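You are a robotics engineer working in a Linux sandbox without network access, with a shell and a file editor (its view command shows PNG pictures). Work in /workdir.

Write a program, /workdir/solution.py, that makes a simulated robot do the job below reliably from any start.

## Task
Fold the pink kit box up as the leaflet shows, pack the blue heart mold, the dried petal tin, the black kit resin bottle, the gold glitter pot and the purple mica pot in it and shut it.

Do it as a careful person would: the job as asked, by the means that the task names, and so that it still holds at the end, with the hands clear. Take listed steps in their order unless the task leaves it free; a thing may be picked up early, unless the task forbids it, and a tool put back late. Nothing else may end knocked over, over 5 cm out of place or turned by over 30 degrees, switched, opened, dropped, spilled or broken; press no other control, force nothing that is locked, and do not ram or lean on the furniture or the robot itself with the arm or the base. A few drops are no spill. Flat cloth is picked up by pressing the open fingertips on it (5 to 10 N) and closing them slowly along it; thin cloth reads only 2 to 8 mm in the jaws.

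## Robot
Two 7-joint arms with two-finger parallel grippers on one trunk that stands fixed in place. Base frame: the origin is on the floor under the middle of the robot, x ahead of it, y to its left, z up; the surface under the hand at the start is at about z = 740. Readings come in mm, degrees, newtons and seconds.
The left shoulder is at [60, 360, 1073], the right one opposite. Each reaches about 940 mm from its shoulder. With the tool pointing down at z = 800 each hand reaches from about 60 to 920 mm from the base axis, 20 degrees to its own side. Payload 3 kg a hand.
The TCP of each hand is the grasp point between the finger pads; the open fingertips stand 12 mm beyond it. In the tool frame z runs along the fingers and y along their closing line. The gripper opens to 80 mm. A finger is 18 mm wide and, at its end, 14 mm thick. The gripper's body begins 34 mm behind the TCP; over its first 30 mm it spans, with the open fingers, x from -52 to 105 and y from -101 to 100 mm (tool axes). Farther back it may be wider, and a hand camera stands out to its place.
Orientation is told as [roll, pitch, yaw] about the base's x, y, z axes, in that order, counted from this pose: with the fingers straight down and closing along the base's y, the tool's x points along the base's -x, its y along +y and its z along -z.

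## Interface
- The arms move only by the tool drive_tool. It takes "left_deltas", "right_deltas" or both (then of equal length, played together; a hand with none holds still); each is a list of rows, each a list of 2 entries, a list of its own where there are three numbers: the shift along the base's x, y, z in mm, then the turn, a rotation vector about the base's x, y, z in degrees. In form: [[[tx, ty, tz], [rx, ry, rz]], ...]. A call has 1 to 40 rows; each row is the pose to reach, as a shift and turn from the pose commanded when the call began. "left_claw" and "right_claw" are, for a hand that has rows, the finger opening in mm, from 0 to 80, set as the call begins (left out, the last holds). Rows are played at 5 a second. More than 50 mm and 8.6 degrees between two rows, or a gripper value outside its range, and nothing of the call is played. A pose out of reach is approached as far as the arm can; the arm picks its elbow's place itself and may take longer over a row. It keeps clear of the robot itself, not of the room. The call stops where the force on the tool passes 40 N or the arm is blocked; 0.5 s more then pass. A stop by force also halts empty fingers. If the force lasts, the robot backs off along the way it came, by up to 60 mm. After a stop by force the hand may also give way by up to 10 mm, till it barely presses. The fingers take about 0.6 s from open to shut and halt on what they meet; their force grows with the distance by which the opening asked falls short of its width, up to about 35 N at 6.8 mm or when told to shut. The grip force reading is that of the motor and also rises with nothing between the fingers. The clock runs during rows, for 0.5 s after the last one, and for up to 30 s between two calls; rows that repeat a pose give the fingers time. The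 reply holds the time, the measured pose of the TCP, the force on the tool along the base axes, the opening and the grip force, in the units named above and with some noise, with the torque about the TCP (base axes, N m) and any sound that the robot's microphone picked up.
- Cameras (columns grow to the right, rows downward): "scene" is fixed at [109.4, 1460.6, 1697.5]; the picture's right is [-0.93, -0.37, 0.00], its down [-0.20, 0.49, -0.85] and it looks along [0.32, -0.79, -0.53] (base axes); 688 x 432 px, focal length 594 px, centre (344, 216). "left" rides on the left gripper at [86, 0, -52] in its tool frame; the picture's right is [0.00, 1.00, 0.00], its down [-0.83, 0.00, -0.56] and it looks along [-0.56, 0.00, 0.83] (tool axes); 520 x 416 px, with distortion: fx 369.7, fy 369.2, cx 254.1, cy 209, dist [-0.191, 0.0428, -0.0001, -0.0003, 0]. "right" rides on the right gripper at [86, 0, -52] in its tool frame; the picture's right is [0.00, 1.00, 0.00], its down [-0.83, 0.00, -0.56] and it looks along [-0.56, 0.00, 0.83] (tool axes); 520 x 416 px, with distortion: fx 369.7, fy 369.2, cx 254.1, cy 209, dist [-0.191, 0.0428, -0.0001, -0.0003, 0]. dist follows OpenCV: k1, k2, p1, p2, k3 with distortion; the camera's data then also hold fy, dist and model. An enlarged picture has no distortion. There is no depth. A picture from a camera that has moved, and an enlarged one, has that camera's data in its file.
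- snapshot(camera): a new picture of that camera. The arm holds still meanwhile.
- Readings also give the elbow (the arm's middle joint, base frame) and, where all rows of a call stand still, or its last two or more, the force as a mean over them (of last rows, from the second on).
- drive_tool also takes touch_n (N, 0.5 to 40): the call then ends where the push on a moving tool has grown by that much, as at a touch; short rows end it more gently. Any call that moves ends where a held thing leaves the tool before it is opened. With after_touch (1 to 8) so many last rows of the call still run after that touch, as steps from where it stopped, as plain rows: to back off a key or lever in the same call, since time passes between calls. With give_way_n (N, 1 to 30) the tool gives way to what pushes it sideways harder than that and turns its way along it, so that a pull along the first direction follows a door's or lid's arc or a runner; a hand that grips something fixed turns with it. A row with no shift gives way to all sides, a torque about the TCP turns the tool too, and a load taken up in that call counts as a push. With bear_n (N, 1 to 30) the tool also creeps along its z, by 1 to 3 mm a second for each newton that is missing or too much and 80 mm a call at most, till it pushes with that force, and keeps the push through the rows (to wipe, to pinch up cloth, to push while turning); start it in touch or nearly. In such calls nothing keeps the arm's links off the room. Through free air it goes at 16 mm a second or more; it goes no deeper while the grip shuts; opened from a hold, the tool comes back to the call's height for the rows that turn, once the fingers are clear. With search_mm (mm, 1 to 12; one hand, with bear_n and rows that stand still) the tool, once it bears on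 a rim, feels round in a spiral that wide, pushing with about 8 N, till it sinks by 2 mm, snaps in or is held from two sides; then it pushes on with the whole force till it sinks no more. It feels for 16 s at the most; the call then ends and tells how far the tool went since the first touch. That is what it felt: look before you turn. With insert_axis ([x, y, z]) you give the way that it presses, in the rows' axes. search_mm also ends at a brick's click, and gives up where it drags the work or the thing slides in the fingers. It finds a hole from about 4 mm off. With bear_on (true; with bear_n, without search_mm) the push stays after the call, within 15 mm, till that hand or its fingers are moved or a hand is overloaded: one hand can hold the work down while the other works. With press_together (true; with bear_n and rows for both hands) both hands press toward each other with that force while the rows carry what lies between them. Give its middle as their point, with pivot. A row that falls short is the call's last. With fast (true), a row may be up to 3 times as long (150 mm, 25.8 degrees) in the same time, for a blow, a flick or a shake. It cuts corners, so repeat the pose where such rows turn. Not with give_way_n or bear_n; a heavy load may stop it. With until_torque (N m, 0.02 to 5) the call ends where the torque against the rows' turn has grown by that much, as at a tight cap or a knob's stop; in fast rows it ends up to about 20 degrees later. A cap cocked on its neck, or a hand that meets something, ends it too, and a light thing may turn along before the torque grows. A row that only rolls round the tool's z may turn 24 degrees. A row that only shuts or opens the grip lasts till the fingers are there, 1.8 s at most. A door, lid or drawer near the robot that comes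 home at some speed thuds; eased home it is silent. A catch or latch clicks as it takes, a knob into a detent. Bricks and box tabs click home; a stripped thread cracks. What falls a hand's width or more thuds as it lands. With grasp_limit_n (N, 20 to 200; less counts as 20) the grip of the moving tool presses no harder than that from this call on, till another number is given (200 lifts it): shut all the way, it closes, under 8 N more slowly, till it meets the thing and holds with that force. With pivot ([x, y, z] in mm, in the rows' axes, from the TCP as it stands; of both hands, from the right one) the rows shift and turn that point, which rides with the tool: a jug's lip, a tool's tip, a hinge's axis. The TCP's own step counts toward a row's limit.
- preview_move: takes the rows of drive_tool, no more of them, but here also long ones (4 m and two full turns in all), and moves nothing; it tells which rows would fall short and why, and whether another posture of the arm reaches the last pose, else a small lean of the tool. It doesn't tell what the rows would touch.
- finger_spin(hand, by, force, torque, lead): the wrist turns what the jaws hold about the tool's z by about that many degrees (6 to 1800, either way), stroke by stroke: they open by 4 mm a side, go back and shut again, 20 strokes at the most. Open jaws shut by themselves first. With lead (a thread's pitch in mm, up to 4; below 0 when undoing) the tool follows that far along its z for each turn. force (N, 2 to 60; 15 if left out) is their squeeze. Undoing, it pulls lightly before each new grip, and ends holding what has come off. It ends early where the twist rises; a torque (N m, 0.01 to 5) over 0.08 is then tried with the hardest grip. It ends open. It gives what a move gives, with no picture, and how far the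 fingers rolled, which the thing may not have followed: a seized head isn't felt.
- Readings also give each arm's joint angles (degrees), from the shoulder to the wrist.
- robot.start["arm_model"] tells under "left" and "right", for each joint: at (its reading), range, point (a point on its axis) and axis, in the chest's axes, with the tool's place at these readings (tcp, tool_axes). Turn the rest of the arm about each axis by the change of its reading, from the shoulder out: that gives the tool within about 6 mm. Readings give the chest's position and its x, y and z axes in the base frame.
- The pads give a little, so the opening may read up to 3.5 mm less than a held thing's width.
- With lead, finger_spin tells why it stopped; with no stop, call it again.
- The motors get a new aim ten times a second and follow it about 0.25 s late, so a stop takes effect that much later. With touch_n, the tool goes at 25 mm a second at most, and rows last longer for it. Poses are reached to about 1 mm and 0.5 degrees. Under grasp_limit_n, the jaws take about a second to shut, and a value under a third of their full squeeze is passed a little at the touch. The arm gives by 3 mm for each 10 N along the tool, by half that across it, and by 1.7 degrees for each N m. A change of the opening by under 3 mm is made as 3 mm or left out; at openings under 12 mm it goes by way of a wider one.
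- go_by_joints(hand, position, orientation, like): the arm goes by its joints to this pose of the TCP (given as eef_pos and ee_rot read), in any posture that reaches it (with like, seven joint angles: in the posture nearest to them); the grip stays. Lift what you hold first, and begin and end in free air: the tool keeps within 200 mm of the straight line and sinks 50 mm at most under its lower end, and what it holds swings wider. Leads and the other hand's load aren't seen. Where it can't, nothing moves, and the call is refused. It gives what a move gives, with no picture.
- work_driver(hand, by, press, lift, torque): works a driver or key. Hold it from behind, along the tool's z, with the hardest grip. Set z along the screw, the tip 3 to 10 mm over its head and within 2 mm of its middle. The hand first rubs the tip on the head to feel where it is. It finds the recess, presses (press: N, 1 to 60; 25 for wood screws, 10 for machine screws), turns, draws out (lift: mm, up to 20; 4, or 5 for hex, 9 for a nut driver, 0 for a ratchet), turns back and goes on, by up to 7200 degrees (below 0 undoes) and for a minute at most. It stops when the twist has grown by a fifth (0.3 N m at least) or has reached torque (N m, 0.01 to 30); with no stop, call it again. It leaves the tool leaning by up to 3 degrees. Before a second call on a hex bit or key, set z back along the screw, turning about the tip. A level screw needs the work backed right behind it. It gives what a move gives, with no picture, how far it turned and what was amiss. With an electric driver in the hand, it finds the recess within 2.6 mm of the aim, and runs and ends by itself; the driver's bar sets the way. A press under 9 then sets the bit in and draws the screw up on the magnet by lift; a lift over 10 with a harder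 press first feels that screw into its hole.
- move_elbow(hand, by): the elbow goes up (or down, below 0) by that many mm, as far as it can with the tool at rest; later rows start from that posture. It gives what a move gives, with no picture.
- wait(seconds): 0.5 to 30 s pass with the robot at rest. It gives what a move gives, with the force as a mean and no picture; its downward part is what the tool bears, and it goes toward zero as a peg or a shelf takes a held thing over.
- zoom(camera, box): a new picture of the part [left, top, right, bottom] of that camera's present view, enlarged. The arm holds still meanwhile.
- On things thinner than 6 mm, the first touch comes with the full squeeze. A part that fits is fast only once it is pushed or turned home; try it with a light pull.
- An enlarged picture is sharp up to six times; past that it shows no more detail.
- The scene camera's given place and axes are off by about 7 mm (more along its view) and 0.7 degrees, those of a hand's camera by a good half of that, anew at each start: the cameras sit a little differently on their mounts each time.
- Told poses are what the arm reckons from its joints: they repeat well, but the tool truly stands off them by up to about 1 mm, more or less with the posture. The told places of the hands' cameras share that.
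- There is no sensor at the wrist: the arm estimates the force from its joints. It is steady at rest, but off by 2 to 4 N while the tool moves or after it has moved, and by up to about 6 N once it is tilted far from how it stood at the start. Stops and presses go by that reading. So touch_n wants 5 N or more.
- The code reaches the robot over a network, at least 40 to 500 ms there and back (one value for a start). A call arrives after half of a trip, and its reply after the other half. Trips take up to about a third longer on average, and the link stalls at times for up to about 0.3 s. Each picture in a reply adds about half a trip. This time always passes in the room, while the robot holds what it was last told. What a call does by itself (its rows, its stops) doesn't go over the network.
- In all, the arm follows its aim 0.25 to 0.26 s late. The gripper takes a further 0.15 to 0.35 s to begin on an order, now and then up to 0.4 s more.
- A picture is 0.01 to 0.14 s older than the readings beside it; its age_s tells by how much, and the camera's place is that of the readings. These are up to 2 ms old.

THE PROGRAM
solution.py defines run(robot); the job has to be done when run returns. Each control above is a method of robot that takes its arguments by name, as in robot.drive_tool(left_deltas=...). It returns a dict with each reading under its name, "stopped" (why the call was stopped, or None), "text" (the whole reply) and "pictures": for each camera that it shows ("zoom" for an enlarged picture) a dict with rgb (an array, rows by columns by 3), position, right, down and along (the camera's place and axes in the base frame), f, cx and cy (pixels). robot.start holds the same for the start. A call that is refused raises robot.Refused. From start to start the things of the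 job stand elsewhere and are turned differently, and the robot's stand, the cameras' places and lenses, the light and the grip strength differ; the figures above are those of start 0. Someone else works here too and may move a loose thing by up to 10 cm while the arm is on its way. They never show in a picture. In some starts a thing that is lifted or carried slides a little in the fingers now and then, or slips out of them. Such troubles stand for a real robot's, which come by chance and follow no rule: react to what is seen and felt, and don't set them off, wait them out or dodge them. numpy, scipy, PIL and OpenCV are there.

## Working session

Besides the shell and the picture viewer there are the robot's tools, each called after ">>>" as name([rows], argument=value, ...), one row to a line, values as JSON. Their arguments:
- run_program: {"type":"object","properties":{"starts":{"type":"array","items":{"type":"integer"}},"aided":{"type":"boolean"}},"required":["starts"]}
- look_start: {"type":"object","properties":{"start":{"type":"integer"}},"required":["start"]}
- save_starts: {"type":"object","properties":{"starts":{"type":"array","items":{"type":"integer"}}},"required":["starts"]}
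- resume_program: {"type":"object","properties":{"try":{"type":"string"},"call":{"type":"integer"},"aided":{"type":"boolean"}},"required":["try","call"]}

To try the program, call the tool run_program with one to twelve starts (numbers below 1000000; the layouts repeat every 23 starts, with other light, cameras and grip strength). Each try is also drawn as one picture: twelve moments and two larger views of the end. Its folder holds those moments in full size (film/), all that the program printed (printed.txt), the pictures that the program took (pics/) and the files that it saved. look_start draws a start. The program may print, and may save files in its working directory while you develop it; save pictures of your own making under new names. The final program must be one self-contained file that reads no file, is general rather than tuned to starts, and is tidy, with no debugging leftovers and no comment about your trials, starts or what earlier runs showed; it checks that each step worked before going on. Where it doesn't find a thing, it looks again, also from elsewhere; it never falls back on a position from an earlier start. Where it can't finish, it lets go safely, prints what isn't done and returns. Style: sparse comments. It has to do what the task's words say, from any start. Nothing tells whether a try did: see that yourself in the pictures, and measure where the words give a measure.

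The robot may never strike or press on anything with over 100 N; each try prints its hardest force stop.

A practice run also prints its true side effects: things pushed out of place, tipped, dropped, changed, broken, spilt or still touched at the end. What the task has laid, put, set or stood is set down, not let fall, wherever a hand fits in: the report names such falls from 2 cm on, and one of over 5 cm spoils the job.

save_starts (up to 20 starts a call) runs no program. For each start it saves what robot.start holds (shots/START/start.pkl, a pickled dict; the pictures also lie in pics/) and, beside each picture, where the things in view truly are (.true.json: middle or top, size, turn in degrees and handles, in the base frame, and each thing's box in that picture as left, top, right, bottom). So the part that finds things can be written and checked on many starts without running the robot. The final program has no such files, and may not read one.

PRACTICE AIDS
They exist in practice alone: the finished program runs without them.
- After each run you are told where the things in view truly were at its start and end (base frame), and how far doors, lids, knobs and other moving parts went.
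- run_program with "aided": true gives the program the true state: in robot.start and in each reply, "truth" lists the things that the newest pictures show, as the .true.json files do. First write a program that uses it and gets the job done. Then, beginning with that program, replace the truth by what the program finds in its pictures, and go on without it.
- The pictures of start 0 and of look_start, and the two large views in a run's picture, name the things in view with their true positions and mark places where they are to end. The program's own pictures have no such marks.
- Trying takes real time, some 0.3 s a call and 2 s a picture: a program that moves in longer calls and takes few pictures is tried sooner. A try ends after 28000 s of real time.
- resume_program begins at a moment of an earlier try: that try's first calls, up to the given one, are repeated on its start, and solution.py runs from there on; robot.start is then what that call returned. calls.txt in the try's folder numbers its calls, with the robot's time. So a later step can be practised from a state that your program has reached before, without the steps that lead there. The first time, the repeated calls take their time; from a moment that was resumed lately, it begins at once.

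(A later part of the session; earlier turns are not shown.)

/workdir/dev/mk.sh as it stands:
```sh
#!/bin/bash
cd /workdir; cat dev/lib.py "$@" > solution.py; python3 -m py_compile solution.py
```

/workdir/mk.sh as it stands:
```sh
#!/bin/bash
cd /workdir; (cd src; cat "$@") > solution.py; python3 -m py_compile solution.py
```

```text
start 131: the program ran to its end; ended at 749 s after 331 calls; force stops 0; side effects: none; picture: runs/072_start131/film.png
truly, at the start (base frame, mm): pink kit box middle [609.0, 185.0, 741.0], turned 7.0 degrees; blue heart mold middle [736.0, -196.0, 757.0], turned -101.0 degrees; pink kit box inside top [609.0, 187.0, 743.0], turned 7.0 degrees; dried petal tin middle [607.0, -182.0, 757.0], turned -93.0 degrees; black kit resin bottle middle [740.0, -111.0, 758.0], turned -92.0 degrees; gold glitter pot middle [651.0, -101.0, 759.0], turned -86.0 degrees; purple mica pot middle [566.0, -98.0, 759.0], turned -104.0 degrees; pink kit box right side middle [726.0, 199.0, 741.0], turned to 0.0 degrees (shut 90.0, open 0.0); pink kit box back wall middle [596.0, 298.0, 741.0], turned to -0.0 degrees (shut 90.0, open 0.0); pink kit box right back ear middle [713.0, 311.0, 741.0], turned to 0.0 degrees (shut 90.0, open 0.0); pink kit box front wall middle [622.0, 73.0, 741.0], turned to -0.0 degrees (shut 90.0, open 0.0); pink kit box left side middle [491.0, 172.0, 741.0], turned to -0.0 degrees (shut 90.0, open 0.0); pink kit box right front ear middle [739.0, 87.0, 741.0], turned to -0.0 degrees (shut 90.0, open 0.0); pink kit box left back ear middle [479.0, 283.0, 741.0], turned to 0.0 degrees (shut 90.0, open 0.0); pink kit box lid middle [583.0, 405.0, 741.0], turned to 0.0 degrees (shut 90.0, open 0.0);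 pink kit box wall top middle [625.0, 43.0, 741.0], turned to -0.0 degrees (shut 90.0, open 0.0)
truly, at the end (base frame, mm): pink kit box middle [588.0, 126.0, 741.0], turned -9.0 degrees; pink kit box wall top middle [576.0, 43.0, 794.0], turned to 92.2 degrees (shut 90.0, open 0.0); pink kit box front wall middle [575.0, 40.0, 768.0], turned to 89.5 degrees (shut 90.0, open 0.0); pink kit box lid flap middle [577.0, 51.0, 770.0], turned to 86.7 degrees (shut 90.0, open 0.0); pink kit box inner wall middle [576.0, 47.0, 768.0], turned to 87.0 degrees (shut 90.0, open 0.0); pink kit box back wall middle [601.0, 212.0, 768.0], turned to 87.7 degrees (shut 90.0, open 0.0); pink kit box left lid wing middle [504.0, 143.0, 773.0], turned to 93.9 degrees (shut 90.0, open 0.0); pink kit box lid middle [589.0, 133.0, 793.0], turned to 93.0 degrees (shut 90.0, open 0.0); pink kit box left side middle [498.0, 140.0, 768.0], turned to 89.4 degrees (shut 90.0, open 0.0); kit goods board middle [651.0, -144.0, 744.0], turned -96.0 degrees; pink kit box right side middle [679.0, 112.0, 768.0], turned to 89.4 degrees (shut 90.0, open 0.0)
truly, parts that move: pink kit box right side turns from 90 (shut) to 0 (open) degrees: 0 at the start, 0 to 159.6 on the way, 89.4 at the end; pink kit box back wall turns from 90 (shut) to 0 (open) degrees: -0 at the start, -0.3 to 90.5 on the way, 87.7 at the end; pink kit box right back ear turns from 90 (shut) to 0 (open) degrees: 0 at the start, -73.2 to 172 on the way, 89.5 at the end; pink kit box front wall turns from 90 (shut) to 0 (open) degrees: -0 at the start, -0 to 90.5 on the way, 89.5 at the end; pink kit box left side turns from 90 (shut) to 0 (open) degrees: -0 at the start, -0 to 159.7 on the way, 89.4 at the end; pink kit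 box right front ear turns from 90 (shut) to 0 (open) degrees: -0 at the start, -73.2 to 155.7 on the way, 89.6 at the end; pink kit box left back ear turns from 90 (shut) to 0 (open) degrees: 0 at the start, -73.8 to 171.6 on the way, 89.5 at the end; pink kit box lid turns from 90 (shut) to 0 (open) degrees: 0 at the start, -1.1 to 93 on the way, 93 at the end

start 132: the program ran to its end; ended at 899 s after 423 calls; force stops 1, the hardest at 40 N; side effects: none; picture: runs/072_start132/film.png
truly, at the start (base frame, mm): pink kit box middle [624.0, 202.0, 741.0], turned -7.0 degrees; blue heart mold middle [769.0, -185.0, 757.0], turned -95.0 degrees; pink kit box inside top [625.0, 203.0, 743.0], turned -7.0 degrees; dried petal tin middle [639.0, -184.0, 757.0], turned -87.0 degrees; black kit resin bottle middle [764.0, -100.0, 758.0], turned -86.0 degrees; gold glitter pot middle [674.0, -99.0, 759.0], turned -80.0 degrees; purple mica pot middle [589.0, -105.0, 759.0], turned -98.0 degrees; kit goods board middle [679.0, -141.0, 744.0], turned -90.0 degrees; pink kit box left side middle [507.0, 216.0, 741.0], turned to 0.0 degrees (shut 90.0, open 0.0); pink kit box left back ear middle [521.0, 327.0, 741.0], turned to 0.0 degrees (shut 90.0, open 0.0); pink kit box left front ear middle [494.0, 104.0, 741.0], turned to -0.0 degrees (shut 90.0, open 0.0); pink kit box back wall middle [638.0, 314.0, 741.0], turned to -0.0 degrees (shut 90.0, open 0.0); pink kit box inner wall middle [604.0, 30.0, 741.0], turned to -0.0 degrees (shut 90.0, open 0.0); pink kit box front wall middle [611.0, 89.0, 741.0], turned to -0.0 degrees (shut 90.0, open 0.0); pink kit box wall top middle [607.0, 59.0, 741.0], turned to -0.0 degrees (shut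 90.0, open 0.0); pink kit box right side middle [742.0, 187.0, 741.0], turned to 0.0 degrees (shut 90.0, open 0.0)
truly, at the end (base frame, mm): pink kit box middle [591.0, 127.0, 741.0], turned -9.0 degrees; pink kit box wall top middle [578.0, 45.0, 794.0], turned to 92.5 degrees (shut 90.0, open 0.0); pink kit box front wall middle [577.0, 42.0, 768.0], turned to 89.5 degrees (shut 90.0, open 0.0); pink kit box lid flap middle [579.0, 53.0, 771.0], turned to 87.0 degrees (shut 90.0, open 0.0); pink kit box inner wall middle [579.0, 49.0, 768.0], turned to 86.7 degrees (shut 90.0, open 0.0); pink kit box back wall middle [604.0, 214.0, 768.0], turned to 87.7 degrees (shut 90.0, open 0.0); pink kit box left lid wing middle [507.0, 144.0, 773.0], turned to 94.1 degrees (shut 90.0, open 0.0); pink kit box lid middle [592.0, 134.0, 794.0], turned to 92.8 degrees (shut 90.0, open 0.0); pink kit box left side middle [500.0, 142.0, 768.0], turned to 89.5 degrees (shut 90.0, open 0.0); kit goods board middle [679.0, -141.0, 744.0], turned -90.0 degrees; pink kit box right side middle [682.0, 113.0, 768.0], turned to 89.5 degrees (shut 90.0, open 0.0)
truly, parts that move: pink kit box left side turns from 90 (shut) to 0 (open) degrees: 0 at the start, 0 to 160.3 on the way, 89.5 at the end; pink kit box left back ear turns from 90 (shut) to 0 (open) degrees: 0 at the start, -75.6 to 172 on the way, 89.5 at the end; pink kit box left front ear turns from 90 (shut) to 0 (open) degrees: -0 at the start, -75.7 to 157.2 on the way, 89.6 at the end; pink kit box back wall turns from 90 (shut) to 0 (open) degrees: -0 at the start, -0.2 to 90.5 on the way, 87.7 at the end; pink kit box inner wall turns from 90 (shut) to 0 (open) degrees: -0 at the start, -1 to 105.9 on the way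, 86.7 at the end; pink kit box front wall turns from 90 (shut) to 0 (open) degrees: -0 at the start, -0 to 90.5 on the way, 89.5 at the end; pink kit box wall top turns from 90 (shut) to 0 (open) degrees: -0 at the start, -0 to 133.8 on the way, 92.5 at the end; pink kit box right side turns from 90 (shut) to 0 (open) degrees: 0 at the start, 0 to 159.4 on the way, 89.5 at the end
Not done: packing the blue heart mold

start 133: the program ran to its end; ended at 742 s after 326 calls; force stops 0; side effects: black kit resin bottle was let fall 5 cm into its place; picture: runs/072_start133/film.png
truly, at the start (base frame, mm): pink kit box middle [655.0, 206.0, 741.0], turned 9.0 degrees; blue heart mold middle [765.0, -210.0, 757.0], turned -106.0 degrees; pink kit box inside top [654.0, 208.0, 743.0], turned 9.0 degrees; dried petal tin middle [637.0, -185.0, 757.0], turned -98.0 degrees; black kit resin bottle middle [776.0, -126.0, 758.0], turned -97.0 degrees; gold glitter pot middle [687.0, -109.0, 759.0], turned -91.0 degrees; purple mica pot middle [603.0, -98.0, 759.0], turned -109.0 degrees; pink kit box left side middle [538.0, 187.0, 741.0], turned to 0.0 degrees (shut 90.0, open 0.0); pink kit box back wall middle [637.0, 318.0, 741.0], turned to -0.0 degrees (shut 90.0, open 0.0); pink kit box left back ear middle [520.0, 298.0, 741.0], turned to 0.0 degrees (shut 90.0, open 0.0); kit goods board middle [684.0, -151.0, 744.0], turned -101.0 degrees; pink kit box front wall middle [673.0, 94.0, 741.0], turned to -0.0 degrees (shut 90.0, open 0.0); pink kit box left front ear middle [556.0, 76.0, 741.0], turned to -0.0 degrees (shut 90.0, open 0.0); pink kit box right side middle [771.0, 225.0, 741.0], turned to 0.0 degrees (shut 90.0, open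 0.0); pink kit box wall top middle [678.0, 65.0, 741.0], turned to -0.0 degrees (shut 90.0, open 0.0); pink kit box right back ear middle [753.0, 336.0, 741.0], turned to 0.0 degrees (shut 90.0, open 0.0)
truly, at the end (base frame, mm): pink kit box middle [606.0, 82.0, 741.0], turned -9.0 degrees; pink kit box wall top middle [594.0, 0.0, 794.0], turned to 94.5 degrees (shut 90.0, open 0.0); pink kit box lid flap middle [595.0, 8.0, 775.0], turned to 88.0 degrees (shut 90.0, open 0.0); pink kit box front wall middle [593.0, -4.0, 768.0], turned to 89.5 degrees (shut 90.0, open 0.0); pink kit box inner wall middle [595.0, 3.0, 768.0], turned to 84.7 degrees (shut 90.0, open 0.0); pink kit box back wall middle [619.0, 169.0, 768.0], turned to 87.5 degrees (shut 90.0, open 0.0); pink kit box left lid wing middle [522.0, 98.0, 775.0], turned to 94.4 degrees (shut 90.0, open 0.0); pink kit box lid middle [607.0, 89.0, 796.0], turned to 91.6 degrees (shut 90.0, open 0.0); pink kit box left side middle [516.0, 96.0, 768.0], turned to 89.8 degrees (shut 90.0, open 0.0); kit goods board middle [684.0, -151.0, 744.0], turned -101.0 degrees; pink kit box right lid wing middle [694.0, 73.0, 775.0], turned to 88.1 degrees (shut 90.0, open 0.0); pink kit box right side middle [697.0, 69.0, 768.0], turned to 89.9 degrees (shut 90.0, open 0.0)
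truly, parts that move: pink kit box left side turns from 90 (shut) to 0 (open) degrees: 0 at the start, 0 to 159.8 on the way, 89.8 at the end; pink kit box back wall turns from 90 (shut) to 0 (open) degrees: -0 at the start, -0.4 to 90.5 on the way, 87.5 at the end; pink kit box left back ear turns from 90 (shut) to 0 (open) degrees: 0 at the start, -73.8 to 172 on the way, 89.5 at the end; pink kit box front wall turns from 90 (shut) to 0 (open) degrees: -0 at the start, -0 to 90.5 on the way, 89.5 at the end; pink kit box left front ear turns from 90 (shut) to 0 (open) degrees: -0 at the start, -73.8 to 157.4 on the way, 89.6 at the end; pink kit box right side turns from 90 (shut) to 0 (open) degrees: 0 at the start, 0 to 159.8 on the way, 89.9 at the end; pink kit box wall top turns from 90 (shut) to 0 (open) degrees: -0 at the start, -0 to 133.7 on the way, 94.5 at the end; pink kit box right back ear turns from 90 (shut) to 0 (open) degrees: 0 at the start, -74.3 to 171.2 on the way, 89.5 at the end
Not done: packing the black kit resin bottle

start 134: the program ran to its end; ended at 1018 s after 452 calls; force stops 0; side effects: gold glitter pot was let fall 5 cm into its place; picture: runs/072_start134/film.png
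truly, at the start (base frame, mm): pink kit box middle [628.0, 176.0, 741.0], turned 35.0 degrees; blue heart mold middle [774.0, -175.0, 757.0], turned -82.0 degrees; pink kit box inside top [628.0, 178.0, 743.0], turned 35.0 degrees; dried petal tin middle [647.0, -203.0, 757.0], turned -74.0 degrees; black kit resin bottle middle [750.0, -93.0, 758.0], turned -73.0 degrees; gold glitter pot middle [662.0, -113.0, 759.0], turned -67.0 degrees; purple mica pot middle [581.0, -137.0, 759.0], turned -85.0 degrees; pink kit box back wall middle [564.0, 270.0, 741.0], turned to -0.0 degrees (shut 90.0, open 0.0); pink kit box right back ear middle [662.0, 336.0, 741.0], turned to 0.0 degrees (shut 90.0, open 0.0); pink kit box lid middle [503.0, 358.0, 741.0], turned to 0.0 degrees (shut 90.0, open 0.0); pink kit box right lid wing middle [589.0, 423.0, 741.0], turned to 0.0 degrees (shut 90.0, open 0.0); pink kit box right side middle [726.0, 244.0, 741.0], turned to -0.0 degrees (shut 90.0, open 0.0); kit goods board middle [676.0, -153.0, 744.0], turned -77.0 degrees; pink kit box left back ear middle [467.0, 202.0, 741.0], turned to 0.0 degrees (shut 90.0, open 0.0); pink kit box left lid wing middle [412.0, 300.0, 741.0], turned to 0.0 degrees (shut 90.0, open 0.0); pink kit box left side middle [531.0, 109.0, 741.0], turned to 0.0 degrees (shut 90.0, open 0.0)
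truly, at the end (base frame, mm): pink kit box middle [589.0, 127.0, 741.0], turned -9.0 degrees; pink kit box wall top middle [577.0, 44.0, 794.0], turned to 93.1 degrees (shut 90.0, open 0.0); pink kit box front wall middle [576.0, 41.0, 768.0], turned to 89.5 degrees (shut 90.0, open 0.0); pink kit box lid flap middle [578.0, 53.0, 771.0], turned to 87.0 degrees (shut 90.0, open 0.0); pink kit box inner wall middle [577.0, 48.0, 768.0], turned to 86.1 degrees (shut 90.0, open 0.0); pink kit box back wall middle [602.0, 214.0, 768.0], turned to 87.7 degrees (shut 90.0, open 0.0); pink kit box left lid wing middle [506.0, 144.0, 773.0], turned to 94.8 degrees (shut 90.0, open 0.0); pink kit box lid middle [590.0, 134.0, 794.0], turned to 92.8 degrees (shut 90.0, open 0.0); pink kit box left side middle [499.0, 141.0, 768.0], turned to 89.6 degrees (shut 90.0, open 0.0); pink kit box right side middle [680.0, 113.0, 768.0], turned to 89.6 degrees (shut 90.0, open 0.0); kit goods board middle [676.0, -153.0, 744.0], turned -77.0 degrees
truly, parts that move: pink kit box back wall turns from 90 (shut) to 0 (open) degrees: -0 at the start, -0.5 to 90.5 on the way, 87.7 at the end; pink kit box right back ear turns from 90 (shut) to 0 (open) degrees: 0 at the start, -69.4 to 172 on the way, 89.5 at the end; pink kit box lid turns from 90 (shut) to 0 (open) degrees: 0 at the start, -1.2 to 92.8 on the way, 92.8 at the end; pink kit box right lid wing turns from 90 (shut) to 0 (open) degrees: 0 at the start, 0 to 172 on the way, 95.6 at the end; pink kit box right side turns from 90 (shut) to 0 (open) degrees: -0 at the start, -0 to 158.3 on the way, 89.6 at the end; pink kit box left back ear turns from 90 (shut) to 0 (open) degrees: 0 at the start, -73.3 to 172 on the way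, 89.5 at the end; pink kit box left lid wing turns from 90 (shut) to 0 (open) degrees: 0 at the start, 0 to 172 on the way, 94.8 at the end; pink kit box left side turns from 90 (shut) to 0 (open) degrees: 0 at the start, 0 to 159.6 on the way, 89.6 at the end
Not done: packing the purple mica pot

start 138: the program ran to its end; ended at 1051 s after 453 calls; force stops 4, the hardest at 40 N; side effects: none; picture: runs/072_start138/film.png
truly, at the start (base frame, mm): pink kit box middle [615.0, 173.0, 741.0], turned 0.0 degrees; blue heart mold middle [748.0, -193.0, 757.0], turned -93.0 degrees; pink kit box inside top [614.0, 175.0, 743.0], turned 0.0 degrees; dried petal tin middle [618.0, -197.0, 757.0], turned -85.0 degrees; black kit resin bottle middle [740.0, -108.0, 758.0], turned -84.0 degrees; gold glitter pot middle [650.0, -111.0, 759.0], turned -78.0 degrees; purple mica pot middle [566.0, -120.0, 759.0], turned -96.0 degrees; pink kit box left back ear middle [496.0, 285.0, 741.0], turned to 0.0 degrees (shut 90.0, open 0.0); pink kit box back wall middle [614.0, 286.0, 741.0], turned to -0.0 degrees (shut 90.0, open 0.0); pink kit box left side middle [496.0, 173.0, 741.0], turned to -0.0 degrees (shut 90.0, open 0.0); pink kit box left lid wing middle [506.0, 397.0, 741.0], turned to 0.0 degrees (shut 90.0, open 0.0); pink kit box lid middle [614.0, 394.0, 741.0], turned to 0.0 degrees (shut 90.0, open 0.0); pink kit box left front ear middle [497.0, 60.0, 741.0], turned to -0.0 degrees (shut 90.0, open 0.0); pink kit box front wall middle [615.0, 60.0, 741.0], turned to -0.0 degrees (shut 90.0, open 0.0); pink kit box right back ear middle [732.0, 286.0, 741.0], turned to 0.0 degrees (shut 90.0, open 0.0); pink kit box right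 side middle [733.0, 173.0, 741.0], turned to 0.0 degrees (shut 90.0, open 0.0)
truly, at the end (base frame, mm): pink kit box middle [590.0, 131.0, 741.0], turned -4.0 degrees; blue heart mold middle [620.0, 100.0, 752.0], turned -5.0 degrees; pink kit box inside top [590.0, 133.0, 743.0], turned -4.0 degrees; dried petal tin middle [626.0, 166.0, 752.0], turned -3.0 degrees; black kit resin bottle middle [553.0, 135.0, 753.0], turned -92.0 degrees; gold glitter pot middle [552.0, 183.0, 754.0], turned -172.0 degrees; purple mica pot middle [556.0, 67.0, 763.0], turned -5.0 degrees; pink kit box lid flap middle [596.0, 202.0, 951.0], turned to 59.5 degrees (shut 90.0, open 0.0); pink kit box lid middle [598.0, 237.0, 863.0], turned to 48.9 degrees (shut 90.0, open 0.0); pink kit box wall top middle [583.0, 48.0, 794.0], turned to 94.3 degrees (shut 90.0, open 0.0); pink kit box left lid wing middle [511.0, 223.0, 863.0], turned to 93.1 degrees (shut 90.0, open 0.0); pink kit box front wall middle [583.0, 44.0, 768.0], turned to 89.5 degrees (shut 90.0, open 0.0); pink kit box inner wall middle [584.0, 52.0, 768.0], turned to 84.9 degrees (shut 90.0, open 0.0); pink kit box left side middle [499.0, 138.0, 768.0], turned to 89.7 degrees (shut 90.0, open 0.0); pink kit box right lid wing middle [682.0, 209.0, 863.0], turned to 93.6 degrees (shut 90.0, open 0.0); pink kit box back wall middle [598.0, 234.0, 762.0], turned to 50.9 degrees (shut 90.0, open 0.0)
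truly, parts that move: pink kit box left back ear turns from 90 (shut) to 0 (open) degrees: 0 at the start, -74 to 172 on the way, 89 at the end; pink kit box back wall turns from 90 (shut) to 0 (open) degrees: -0 at the start, -0.9 to 90.5 on the way, 50.9 at the end; pink kit box left side turns from 90 (shut) to 0 (open) degrees: -0 at the start, -0 to 159.7 on the way, 89.7 at the end; pink kit box left lid wing turns from 90 (shut) to 0 (open) degrees: 0 at the start, 0 to 172 on the way, 93.1 at the end; pink kit box lid turns from 90 (shut) to 0 (open) degrees: 0 at the start, -1.4 to 82.4 on the way, 48.9 at the end; pink kit box left front ear turns from 90 (shut) to 0 (open) degrees: -0 at the start, -74 to 157.6 on the way, 89.6 at the end; pink kit box front wall turns from 90 (shut) to 0 (open) degrees: -0 at the start, -0 to 90.5 on the way, 89.5 at the end; pink kit box right back ear turns from 90 (shut) to 0 (open) degrees: 0 at the start, -74.2 to 170.1 on the way, 88.9 at the end
Stopped while shutting the lid: stopped in row 15 (left hand): the force on the tool passed its limit at 40 N (the readings are from after the stop); the commanded pose is now the measured one
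Stopped while shutting the lid: stopped in row 15 (left hand): the force on the tool passed its limit at 40 N (the readings are from after the stop); the commanded pose is now the measured one
Stopped while shutting the lid: stopped in row 15 (left hand): the force on the tool passed its limit at 40 N (the readings are from after the stop); the commanded pose is now the measured one
Not done: packing the purple mica pot
Not done: shutting the lid, and all that follows it

start 139: the program ran to its end; ended at 1119 s after 458 calls; force stops 0; side effects: kit mica was dropped, not set down; purple mica pot was let fall 5 cm into its place; picture: runs/072_start139/film.png
truly, at the start (base frame, mm): pink kit box middle [666.0, 219.0, 741.0], turned -22.0 degrees; blue heart mold middle [776.0, -189.0, 757.0], turned -96.0 degrees; pink kit box inside top [667.0, 221.0, 743.0], turned -22.0 degrees; dried petal tin middle [646.0, -187.0, 757.0], turned -88.0 degrees; black kit resin bottle middle [772.0, -104.0, 758.0], turned -87.0 degrees; gold glitter pot middle [682.0, -102.0, 759.0], turned -81.0 degrees; purple mica pot middle [597.0, -107.0, 759.0], turned -99.0 degrees; pink kit box front wall middle [623.0, 114.0, 741.0], turned to -0.0 degrees (shut 90.0, open 0.0); pink kit box left side middle [557.0, 264.0, 741.0], turned to 0.0 degrees (shut 90.0, open 0.0); pink kit box left front ear middle [514.0, 160.0, 741.0], turned to -0.0 degrees (shut 90.0, open 0.0); pink kit box wall top middle [612.0, 87.0, 741.0], turned to -0.0 degrees (shut 90.0, open 0.0); pink kit box inner wall middle [601.0, 59.0, 741.0], turned to -0.0 degrees (shut 90.0, open 0.0); pink kit box back wall middle [709.0, 324.0, 741.0], turned to -0.0 degrees (shut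 90.0, open 0.0); kit goods board middle [687.0, -145.0, 744.0], turned -91.0 degrees; pink kit box right side middle [776.0, 174.0, 741.0], turned to 0.0 degrees (shut 90.0, open 0.0); pink kit box left back ear middle [600.0, 368.0, 741.0], turned to 0.0 degrees (shut 90.0, open 0.0)
truly, at the end (base frame, mm): pink kit box middle [591.0, 125.0, 741.0], turned -9.0 degrees; pink kit box wall top middle [577.0, 43.0, 794.0], turned to 93.2 degrees (shut 90.0, open 0.0); pink kit box lid flap middle [579.0, 51.0, 788.0], turned to 90.9 degrees (shut 90.0, open 0.0); pink kit box front wall middle [577.0, 40.0, 768.0], turned to 89.5 degrees (shut 90.0, open 0.0); pink kit box inner wall middle [578.0, 47.0, 768.0], turned to 86.0 degrees (shut 90.0, open 0.0); pink kit box back wall middle [604.0, 212.0, 768.0], turned to 87.2 degrees (shut 90.0, open 0.0); pink kit box left lid wing middle [507.0, 141.0, 782.0], turned to 95.4 degrees (shut 90.0, open 0.0); pink kit box lid middle [592.0, 133.0, 802.0], turned to 87.4 degrees (shut 90.0, open 0.0); pink kit box left side middle [500.0, 140.0, 768.0], turned to 89.6 degrees (shut 90.0, open 0.0); pink kit box right lid wing middle [675.0, 114.0, 782.0], turned to 96.2 degrees (shut 90.0, open 0.0); pink kit box right side middle [681.0, 111.0, 768.0], turned to 89.6 degrees (shut 90.0, open 0.0); kit goods board middle [687.0, -145.0, 744.0], turned -91.0 degrees
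truly, parts that move: pink kit box front wall turns from 90 (shut) to 0 (open) degrees: -0 at the start, -0 to 90.5 on the way, 89.5 at the end; pink kit box left side turns from 90 (shut) to 0 (open) degrees: 0 at the start, 0 to 159.8 on the way, 89.6 at the end; pink kit box left front ear turns from 90 (shut) to 0 (open) degrees: -0 at the start, -75.2 to 157.1 on the way, 89.6 at the end; pink kit box wall top turns from 90 (shut) to 0 (open) degrees: -0 at the start, -0 to 134.8 on the way, 93.2 at the end; pink kit box inner wall turns from 90 (shut) to 0 (open) degrees: -0 at the start, -1.8 to 111.4 on the way, 86 at the end; pink kit box back wall turns from 90 (shut) to 0 (open) degrees: -0 at the start, -0.7 to 90.5 on the way, 87.2 at the end; pink kit box right side turns from 90 (shut) to 0 (open) degrees: 0 at the start, 0 to 159.5 on the way, 89.6 at the end; pink kit box left back ear turns from 90 (shut) to 0 (open) degrees: 0 at the start, -75.2 to 172 on the way, 89.4 at the end
Not done: packing the gold glitter pot
Not done: packing the purple mica pot
Not done: shutting the lid, and all that follows it

start 140: the program ran to its end; ended at 777 s after 309 calls; force stops 1, the hardest at 40 N; side effects: none; picture: runs/072_start140/film.png
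truly, at the start (base frame, mm): pink kit box middle [679.0, 169.0, 741.0], turned 17.0 degrees; blue heart mold middle [778.0, -195.0, 757.0], turned -102.0 degrees; pink kit box inside top [679.0, 171.0, 743.0], turned 17.0 degrees; dried petal tin middle [649.0, -179.0, 757.0], turned -94.0 degrees; black kit resin bottle middle [784.0, -111.0, 758.0], turned -93.0 degrees; gold glitter pot middle [694.0, -99.0, 759.0], turned -87.0 degrees; purple mica pot middle [609.0, -94.0, 759.0], turned -105.0 degrees; pink kit box left side middle [566.0, 134.0, 741.0], turned to 0.0 degrees (shut 90.0, open 0.0); pink kit box left back ear middle [533.0, 242.0, 741.0], turned to 0.0 degrees (shut 90.0, open 0.0); kit goods board middle [694.0, -141.0, 744.0], turned -97.0 degrees; pink kit box left front ear middle [600.0, 27.0, 741.0], turned to -0.0 degrees (shut 90.0, open 0.0); pink kit box back wall middle [646.0, 277.0, 741.0], turned to -0.0 degrees (shut 90.0, open 0.0); pink kit box left lid wing middle [510.0, 352.0, 741.0], turned to 0.0 degrees (shut 90.0, open 0.0); pink kit box front wall middle [713.0, 61.0, 741.0], turned to -0.0 degrees (shut 90.0, open 0.0); pink kit box wall top middle [721.0, 32.0, 741.0], turned to -0.0 degrees (shut 90.0, open 0.0); pink kit box lid middle [614.0, 381.0, 741.0], turned to 0.0 degrees (shut 90.0, open 0.0)
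truly, at the end (base frame, mm): pink kit box middle [609.0, 80.0, 741.0], turned -6.0 degrees; pink kit box wall top middle [600.0, -3.0, 794.0], turned to 93.5 degrees (shut 90.0, open 0.0); pink kit box front wall middle [599.0, -6.0, 768.0], turned to 89.5 degrees (shut 90.0, open 0.0); pink kit box lid flap middle [601.0, 5.0, 772.0], turned to 87.1 degrees (shut 90.0, open 0.0); pink kit box inner wall middle [600.0, 1.0, 768.0], turned to 85.7 degrees (shut 90.0, open 0.0); pink kit box back wall middle [618.0, 167.0, 768.0], turned to 87.7 degrees (shut 90.0, open 0.0); pink kit box left lid wing middle [524.0, 93.0, 773.0], turned to 95.1 degrees (shut 90.0, open 0.0); pink kit box left side middle [518.0, 90.0, 768.0], turned to 89.8 degrees (shut 90.0, open 0.0); pink kit box lid middle [609.0, 87.0, 794.0], turned to 92.6 degrees (shut 90.0, open 0.0); kit goods board middle [694.0, -141.0, 744.0], turned -97.0 degrees; pink kit box right lid wing middle [694.0, 75.0, 773.0], turned to 95.7 degrees (shut 90.0, open 0.0); pink kit box right side middle [700.0, 70.0, 768.0], turned to 89.9 degrees (shut 90.0, open 0.0)
truly, parts that move: pink kit box left side turns from 90 (shut) to 0 (open) degrees: 0 at the start, 0 to 159.5 on the way, 89.8 at the end; pink kit box left back ear turns from 90 (shut) to 0 (open) degrees: 0 at the start, -73.2 to 172 on the way, 89.5 at the end; pink kit box left front ear turns from 90 (shut) to 0 (open) degrees: -0 at the start, -73.3 to 156.7 on the way, 89.6 at the end; pink kit box back wall turns from 90 (shut) to 0 (open) degrees: -0 at the start, -0.4 to 90.5 on the way, 87.7 at the end; pink kit box left lid wing turns from 90 (shut) to 0 (open) degrees: 0 at the start, 0 to 172 on the way, 95.1 at the end; pink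 kit box front wall turns from 90 (shut) to 0 (open) degrees: -0 at the start, -0 to 90.5 on the way, 89.5 at the end; pink kit box wall top turns from 90 (shut) to 0 (open) degrees: -0 at the start, -0 to 133.6 on the way, 93.5 at the end; pink kit box lid turns from 90 (shut) to 0 (open) degrees: 0 at the start, -1.1 to 92.6 on the way, 92.6 at the end

start 141: the program ran to its end; ended at 860 s after 371 calls; force stops 2, the hardest at 40 N; side effects: none; picture: runs/072_start141/film.png
truly, at the start (base frame, mm): pink kit box middle [605.0, 142.0, 741.0], turned 5.0 degrees; blue heart mold middle [798.0, -180.0, 757.0], turned -86.0 degrees; pink kit box inside top [605.0, 144.0, 743.0], turned 5.0 degrees; dried petal tin middle [670.0, -201.0, 757.0], turned -78.0 degrees; black kit resin bottle middle [779.0, -97.0, 758.0], turned -77.0 degrees; gold glitter pot middle [691.0, -112.0, 759.0], turned -71.0 degrees; purple mica pot middle [608.0, -132.0, 759.0], turned -89.0 degrees; pink kit box left back ear middle [477.0, 243.0, 741.0], turned to 0.0 degrees (shut 90.0, open 0.0); pink kit box left side middle [487.0, 131.0, 741.0], turned to -0.0 degrees (shut 90.0, open 0.0); pink kit box back wall middle [595.0, 255.0, 741.0], turned to -0.0 degrees (shut 90.0, open 0.0); pink kit box left lid wing middle [477.0, 356.0, 741.0], turned to 0.0 degrees (shut 90.0, open 0.0); pink kit box left front ear middle [498.0, 19.0, 741.0], turned to -0.0 degrees (shut 90.0, open 0.0); pink kit box lid middle [585.0, 363.0, 741.0], turned to 0.0 degrees (shut 90.0, open 0.0); kit goods board middle [703.0, -152.0, 744.0], turned -81.0 degrees; pink kit box front wall middle [616.0, 30.0, 741.0], turned to -0.0 degrees (shut 90.0, open 0.0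); pink kit box right back ear middle [712.0, 265.0, 741.0], turned to 0.0 degrees (shut 90.0, open 0.0)
truly, at the end (base frame, mm): pink kit box middle [605.0, 84.0, 741.0], turned -8.0 degrees; pink kit box wall top middle [593.0, 1.0, 795.0], turned to 87.6 degrees (shut 90.0, open 0.0); pink kit box front wall middle [593.0, -2.0, 768.0], turned to 89.5 degrees (shut 90.0, open 0.0); pink kit box lid flap middle [595.0, 9.0, 772.0], turned to 87.1 degrees (shut 90.0, open 0.0); pink kit box inner wall middle [594.0, 5.0, 769.0], turned to 91.7 degrees (shut 90.0, open 0.0); pink kit box back wall middle [618.0, 171.0, 768.0], turned to 87.7 degrees (shut 90.0, open 0.0); pink kit box left lid wing middle [521.0, 99.0, 773.0], turned to 94.5 degrees (shut 90.0, open 0.0); pink kit box left side middle [514.0, 97.0, 768.0], turned to 89.3 degrees (shut 90.0, open 0.0); pink kit box lid middle [606.0, 91.0, 794.0], turned to 92.6 degrees (shut 90.0, open 0.0); kit goods board middle [703.0, -152.0, 744.0], turned -81.0 degrees; pink kit box right side middle [696.0, 71.0, 768.0], turned to 89.3 degrees (shut 90.0, open 0.0)
truly, parts that move: pink kit box left back ear turns from 90 (shut) to 0 (open) degrees: 0 at the start, -74.3 to 172 on the way, 89.5 at the end; pink kit box left side turns from 90 (shut) to 0 (open) degrees: -0 at the start, -0 to 159.9 on the way, 89.3 at the end; pink kit box back wall turns from 90 (shut) to 0 (open) degrees: -0 at the start, -0.4 to 90.5 on the way, 87.7 at the end; pink kit box left lid wing turns from 90 (shut) to 0 (open) degrees: 0 at the start, 0 to 172 on the way, 94.5 at the end; pink kit box left front ear turns from 90 (shut) to 0 (open) degrees: -0 at the start, -74.3 to 156.6 on the way, 89.6 at the end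; pink kit box lid turns from 90 (shut) to 0 (open) degrees: 0 at the start, -0.9 to 92.6 on the way, 92.6 at the end; pink kit box front wall turns from 90 (shut) to 0 (open) degrees: -0 at the start, -0 to 90.5 on the way, 89.5 at the end; pink kit box right back ear turns from 90 (shut) to 0 (open) degrees: 0 at the start, -73.6 to 170.1 on the way, 89.5 at the end
Stopped while latching the inner wall: stopped in row 5 (right hand): the force on the tool passed its limit at 40 N (the readings are from after the stop); the commanded pose is now the measured one
Stopped while latching the inner wall: stopped in row 3 (right hand): the force on the tool passed its limit at 40 N (the readings are from after the stop); the commanded pose is now the measured one

start 142: the program ran to its end; ended at 1105 s after 429 calls; force stops 0; side effects: gold glitter pot was let fall 3 cm into its place; picture: runs/072_start142/film.png
truly, at the start (base frame, mm): pink kit box middle [676.0, 185.0, 741.0], turned -9.0 degrees; blue heart mold middle [780.0, -215.0, 757.0], turned -106.0 degrees; pink kit box inside top [676.0, 187.0, 743.0], turned -9.0 degrees; dried petal tin middle [652.0, -191.0, 757.0], turned -98.0 degrees; black kit resin bottle middle [791.0, -130.0, 758.0], turned -97.0 degrees; gold glitter pot middle [703.0, -114.0, 759.0], turned -91.0 degrees; purple mica pot middle [618.0, -104.0, 759.0], turned -109.0 degrees; pink kit box left back ear middle [577.0, 315.0, 741.0], turned to 0.0 degrees (shut 90.0, open 0.0); pink kit box left side middle [559.0, 204.0, 741.0], turned to 0.0 degrees (shut 90.0, open 0.0); pink kit box back wall middle [694.0, 297.0, 741.0], turned to -0.0 degrees (shut 90.0, open 0.0); pink kit box left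 lid wing middle [605.0, 424.0, 741.0], turned to 0.0 degrees (shut 90.0, open 0.0); kit goods board middle [700.0, -156.0, 744.0], turned -101.0 degrees; pink kit box lid middle [711.0, 404.0, 741.0], turned to 0.0 degrees (shut 90.0, open 0.0); pink kit box left front ear middle [541.0, 93.0, 741.0], turned to -0.0 degrees (shut 90.0, open 0.0); pink kit box right back ear middle [810.0, 278.0, 741.0], turned to 0.0 degrees (shut 90.0, open 0.0); pink kit box front wall middle [657.0, 74.0, 741.0], turned to -0.0 degrees (shut 90.0, open 0.0)
truly, at the end (base frame, mm): pink kit box middle [591.0, 127.0, 741.0], turned -9.0 degrees; pink kit box wall top middle [579.0, 45.0, 794.0], turned to 93.6 degrees (shut 90.0, open 0.0); pink kit box front wall middle [578.0, 41.0, 768.0], turned to 89.5 degrees (shut 90.0, open 0.0); pink kit box lid flap middle [580.0, 53.0, 773.0], turned to 87.4 degrees (shut 90.0, open 0.0); pink kit box inner wall middle [579.0, 48.0, 768.0], turned to 85.6 degrees (shut 90.0, open 0.0); pink kit box back wall middle [604.0, 214.0, 768.0], turned to 87.6 degrees (shut 90.0, open 0.0); pink kit box left lid wing middle [508.0, 144.0, 774.0], turned to 96.0 degrees (shut 90.0, open 0.0); pink kit box lid middle [592.0, 134.0, 795.0], turned to 92.3 degrees (shut 90.0, open 0.0); pink kit box left side middle [501.0, 141.0, 768.0], turned to 90.0 degrees (shut 90.0, open 0.0); pink kit box right lid wing middle [675.0, 118.0, 774.0], turned to 96.8 degrees (shut 90.0, open 0.0); pink kit box right side middle [682.0, 114.0, 768.0], turned to 90.0 degrees (shut 90.0, open 0.0); kit goods board middle [700.0, -156.0, 744.0], turned -101.0 degrees
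truly, parts that move: pink kit box left back ear turns from 90 (shut) to 0 (open) degrees: 0 at the start, -74.9 to 171.6 on the way, 89.5 at the end; pink kit box left side turns from 90 (shut) to 0 (open) degrees: 0 at the start, 0 to 159.9 on the way, 90 at the end; pink kit box back wall turns from 90 (shut) to 0 (open) degrees: -0 at the start, -0.3 to 90.5 on the way, 87.6 at the end; pink kit box left lid wing turns from 90 (shut) to 0 (open) degrees: 0 at the start, 0 to 172 on the way, 96 at the end; pink kit box lid turns from 90 (shut) to 0 (open) degrees: 0 at the start, -1 to 92.3 on the way, 92.3 at the end; pink kit box left front ear turns from 90 (shut) to 0 (open) degrees: -0 at the start, -75 to 157.2 on the way, 89.6 at the end; pink kit box right back ear turns from 90 (shut) to 0 (open) degrees: 0 at the start, -73.8 to 172 on the way, 89.5 at the end; pink kit box front wall turns from 90 (shut) to 0 (open) degrees: -0 at the start, -0 to 90.5 on the way, 89.5 at the end
Not done: packing the gold glitter pot
```

```bash
cd /workdir; cat > dev/drops.sh <<'EOF'
#!/bin/bash
# drops.sh RUN N start...
r=$1; n=$2; shift 2
for s in "$@"; do echo "== $s"; awk '/DROP|slipped/{f=1} f' runs/${r}_start$s/out.txt | sed -e 's/ box [0-9].*//' -e 's/ cpu[0-9]*$//' -e 's/ WT=.*//' -e 's/ t[0-9]* into/ into/' | grep -v "look \(glitter\|mica\|heart\|petal\|resin\):\[[0-9, -]*\]e[0-3]\.[0-9]\(/-\?[0-9]\)\?$" | grep -v slipped | sed -E 's/ (heart|petal|resin|glitter|mica):(in)?\[[0-9, -]*\]e[0-3]\.[0-9](\/-?[0-9])?( |$)/ \1\4/g;s/ (heart|petal|resin|glitter|mica):(in)?\[[0-9, -]*\]e[0-3]\.[0-9](\/-?[0-9])?( |$)/ \1\4/g' | cut -c1-150 | awk '{k=$0; sub(/^ *#[0-9]* */,"",k); gsub(/[0-9.\/-]/,"",k); if(c[k]++<2) print}' | head -$n; done
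EOF
bash dev/drops.sh 072 22 128 132 133 134 138 139 142; grep -h DROP runs/072_start{129,130,131,140,141}/out.txt
```

```text
== 128
#235 DROP blue heart mold from [ 153. -188.] to [ 174. -218.   17.] tilt 0
#239 into 
#241 search heart S1T0 petal resin glitter mica
#243   look heart S1T0
#245   look heart S1T0
#255 into heart S1T0
#269 into heart S1T0 petal
#280 DROP black kit resin bottle from [  9. -32.] to [ 54. -64.  18.] tilt 90
#284 into heart S1T0 petal
#294 search heart S1T0 petal resin:- glitter mica
#302 t769 box RW=102(true 97) FL=142(true 50)
#305 into heart S1T0 petal FL=142(true 50)
#315 search heart S1T0 petal resin:- glitter mica
#317 into heart S1T0 petal FL=142(true 50)
#367 into heart S1T0 petal glitter FL=142(true 50)
#381 into heart S1T0 petal glitter mica FL=142(true 50)
#393 into heart S1T0 petal glitter mica FL=142(true 50)
#420 t1034 pot LID=5(true -1) FL=160(true 50)
#438 gap 7.5 {'BW': 87.0, 'LID': 84.8, 'FL': 92.0}
#445 gap 7.5 {'BW': 87.0, 'LID': 84.8, 'FL': 92.0}
   #446 !! reach:177<shut:1185 stopped in row 14 (left hand): the force on the tool passed its limit at 40 N (the readings are from after the stop); t
Stopped while shutting the lid: stopped in row 14 (left hand): the force on the tool passed its limit at 40 N (the readings are from after the stop); 
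== 132
#212 DROP dried petal tin from [35. 13.] to [ 39. -32.  30.] tilt 0
#216 into petal:in[26, -21]e17.1/-1 S2T0
#218   look petal:-
#220   look petal:-
#225 into heart:in[48, -24]e14.7/-21
#235 search heart:in[48, -24]e14.7/-21 petal:- resin glitter mica
#243 t554 box
#246 into petal:in[25, -20]e18.4/-1 S2T0
#273 into heart:in[49, -24]e15.6/-18
#275 search heart:in[49, -24]e15.6/-18 petal:- resin glitter mica
#289 into petal:in[26, -20]e18.0/-1 S2T0 resin
#303 into petal:in[26, -21]e17.7/2 S2T0 resin glitter
#314 DROP purple mica pot from [-19. -86.] to [ -10. -113.   11.] tilt 0
#318 into petal:in[26, -20]e17.9/-1 S2T0 resin glitter
#320 search heart:- petal:in[26, -20]e17.9/-1 S2T0 resin glitter mica
#334 into petal:in[26, -20]e17.7/0 S2T0 resin glitter mica
#344 search heart:- petal:in[26, -20]e17.7/0 S2T0 resin glitter mica
#346 into petal:in[27, -20]e17.3/0 S2T0 resin glitter mica
#388 into petal resin glitter mica
#390   look petal
#392   look petal
#402 into heart S1T0 petal resin glitter mica
== 133
#198 DROP blue heart mold from [ 33. -31.] to [ 45. -24.  12.] tilt 180
#202 into heart:in[41, -22]e4.6/-2 S1T180
#204   look heart S1T180
#206   look heart S1T180
#216 into heart:in[30, -28]e4.1/2 S1T180
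#230 into heart S1T180 petal
#241 DROP black kit resin bottle from [-12. -16.] to [ 48. -49.  31.] tilt 0
#245 into heart:in[28, -28]e5.7/-7 S1T180 petal resin:in[58, -52]e10.0/1
#247   look resin
#249   look resin:in[44, -48]e4.3/2
#263 into heart:in[28, -29]e6.0/-5 S1T180 petal resin:in[45, -48]e4.4/2 glitter
#277 into heart:in[28, -28]e6.9/-6 S1T180 petal resin:in[45, -47]e4.0/2 glitter mica
#279   look resin
#281   look resin:in[45, -49]e4.4/-3
#286 into heart:in[28, -28]e6.2/-6 S1T180 petal resin glitter mica
#295 into heart:in[28, -29]e6.1/-4 S1T180 petal resin glitter mica
#304 into heart:in[28, -28]e6.5/-6 S1T180 petal resin:in[45, -47]e4.0/2 glitter mica
#307 t694 pot
#326 gap 0.5 {'BW': 87.5, 'FL': 88.0}
Not done: packing the black kit resin bottle
== 134
#213 DROP blue heart mold from [ 33. -31.] to [ 38. -27.  12.] tilt 180
#217 into heart S1T180
#219   look heart S1T180
#221   look heart S1T180
#226 into heart S1T180
#263 search heart S1T180 petal resin glitter mica
#277 into heart S1T180 petal
#291 into heart S1T180 petal resin
#302 DROP gold glitter pot from [-18.  13.] to [-15. -54.  22.] tilt 86
#306 into heart S1T180 petal resin
#308 search heart S1T180 petal resin glitter:[582, -138, 748]e163.5 S0T86 mica
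#310   look glitter:[582, -138, 748]e164.0 S0T86
#312   look glitter:[582, -138, 748]e163.5 S0T86
#322 into heart S1T180 petal resin glitter:in[-34, 46]e101.4 S0T86
#324   look mica:-
#326 into heart S1T180 petal resin glitter:in[-34, 47]e101.8 S0T86
#336 search heart S1T180 petal resin glitter:in[-34, 47]e101.8 S0T86 mica:-
#344 t808 box
#357 search heart S1T180 petal resin glitter:in[-34, 46]e102.5 S0T86 mica:-
#434 t973 pot
#452 gap -0.5 {'BW': 87.7, 'FL': 87.0}
Not done: packing the purple mica pot
== 138
#252 DROP gold glitter pot from [  4. -44.] to [  21. -169.   19.] tilt 180
#256 into heart petal resin
#258 search heart petal resin glitter S1T180 mica
#260   look glitter S1T180
#262   look glitter S1T180
#272 into heart petal resin glitter S1T180
#274   look mica S1T0
#283 DROP purple mica pot from [-36. -42.] to [-33. -62.  23.] tilt 86
#287 into heart petal resin glitter S1T180
#297 search heart petal resin glitter S1T180 mica:-
#305 t741 box
#308 into heart petal resin glitter S1T180 mica:in[-24, -71]e11.1 S0T86
#310   look mica:-
#312   look mica:-
#330 search heart petal resin glitter S1T180 mica:-
#395 t914 pot
#414 gap 10.5 {'BW': 86.7, 'LID': 82.4, 'FL': 92.3}
   #415 !! reach:177<shut:1185 stopped in row 15 (left hand): the force on the tool passed its limit at 40 N (the readings are from after the stop); t
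Stopped while shutting the lid: stopped in row 15 (left hand): the force on the tool passed its limit at 40 N (the readings are from after the stop); 
#419 gap 90 {'BW': 50.5, 'LID': 47.7, 'FL': 58.3}
#422 t977 lid
   #441 !! reach:177<shut:1185 stopped in row 15 (left hand): the force on the tool passed its limit at 40 N (the readings are from after the stop); t
== 139
#215 DROP dried petal tin from [ 44. -38.] to [ -12. -163.   17.] tilt 180
#219 into heart
#221 search heart petal S1T180 resin glitter mica
#223   look petal S1T180
#225   look petal:[572, -76, 740]e4.9/0 S1T180
#235 into heart petal S1T180
#249 into heart petal S1T180 resin
#263 into heart petal S1T180 resin glitter
#265   look glitter:-
#267 into heart petal S1T180 resin glitter
#269   look glitter:-
#294 DROP purple mica pot from [-12.  -1.] to [ -6. -50.  27.] tilt 17
#308 search heart petal S1T180 resin glitter mica:-
#316 t811 box
#329 search heart petal S1T180 resin glitter mica:-
#418 t1025 pot
#437 gap 5.0 {'BW': 87.2, 'LID': 87.4, 'FL': 90.9}
#444 gap 5.0 {'BW': 87.2, 'LID': 87.4, 'FL': 90.9}
Not done: packing the gold glitter pot
Not done: packing the purple mica pot
Not done: shutting the lid, and all that follows it
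== 142
#226 DROP black kit resin bottle from [ 144. -136.] to [ 194. -173.   18.] tilt 0
#230 into heart petal
#232 search heart petal resin glitter mica
#246 into heart petal resin
#257 DROP gold glitter pot from [ 17. -29.] to [ 39. -61.  38.] tilt 61
#261 into heart petal resin
#271 search heart petal resin glitter:- mica
#279 t759 box
#282 into heart:in[34, -22]e4.1/2 petal resin
#292 search heart:in[34, -22]e4.1/2 petal resin glitter:- mica
#304 search heart petal resin glitter:- mica
#344 search heart petal resin glitter:- mica:[566, -12, 748]e4.3
#358 into heart petal resin mica
#370 into heart petal resin mica
#397 t1023 pot
#415 gap 5.5 {'BW': 87.2, 'LID': 87.4, 'FL': 90.9}
#422 gap 5.5 {'BW': 87.2, 'LID': 87.4, 'FL': 90.9}
#429 gap 0.5 {'BW': 87.6, 'FL': 87.4}
Not done: packing the gold glitter pot
#199 DROP blue heart mold from [ 66. -79.] to [ 102. -120.   16.] tilt 13
#284 DROP purple mica pot from [  33. -196.] to [  39. -214.   19.] tilt 0
#221 DROP dried petal tin from [  51. -191.] to [  53. -225.   17.] tilt 0
#252 DROP black kit resin bottle from [ 52. -70.] to [  92. -110.   10.] tilt 0
#201 DROP blue heart mold from [ 61. -80.] to [  64. -125.   16.] tilt 166
#247 DROP dried petal tin from [ 42. -67.] to [  46. -126.    9.] tilt 0
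#224 DROP black kit resin bottle from [ 125. -119.] to [ 166. -146.   18.] tilt 0
#255 DROP gold glitter pot from [-24.  30.] to [ 4. -5. 32.] tilt 0
#273 DROP dried petal tin from [  65. -104.] to [  78. -155.   17.] tilt 0
#304 DROP black kit resin bottle from [-12. -13.] to [ 29. -38.  31.] tilt 0
```

```bash
cd /workdir; ls; ls src; wc -l src/*.py; cat src/mk.sh; ls runs | tail -30
```

```text
__pycache__
dev
mk.sh
mont.py
out.txt
pics
runs
shots
solution.py
src
src_051
src_052
src_065
src_066
src_070
src_071
start0
t1.py
t10.py
t11.py
t12.py
t13.py
t14.py
t15.py
t2.py
t3.py
t4.py
t5.py
t6.py
t7.py
t8.py
t9.py
a_arms.py
b_model.py
c_eyes.py
c_goods.py
c_truth.py
d_job.py
x_dev.py
y_drop.py
y_exp.py
  218 src/a_arms.py
  252 src/b_model.py
  193 src/c_eyes.py
  140 src/c_goods.py
   24 src/c_truth.py
  513 src/d_job.py
   94 src/x_dev.py
   24 src/y_drop.py
   13 src/y_exp.py
 1471 total
070_start105
070_start93
070_start94
070_start95
070_start97
070_start99
071_start116
071_start117
071_start118
071_start119
071_start120
071_start121
071_start122
071_start123
071_start124
071_start125
071_start126
071_start127
072_start128
072_start129
072_start130
072_start131
072_start132
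072_start133
072_start134
072_start138
072_start139
072_start140
072_start141
072_start142cat: src/mk.sh: No such file or directory
```

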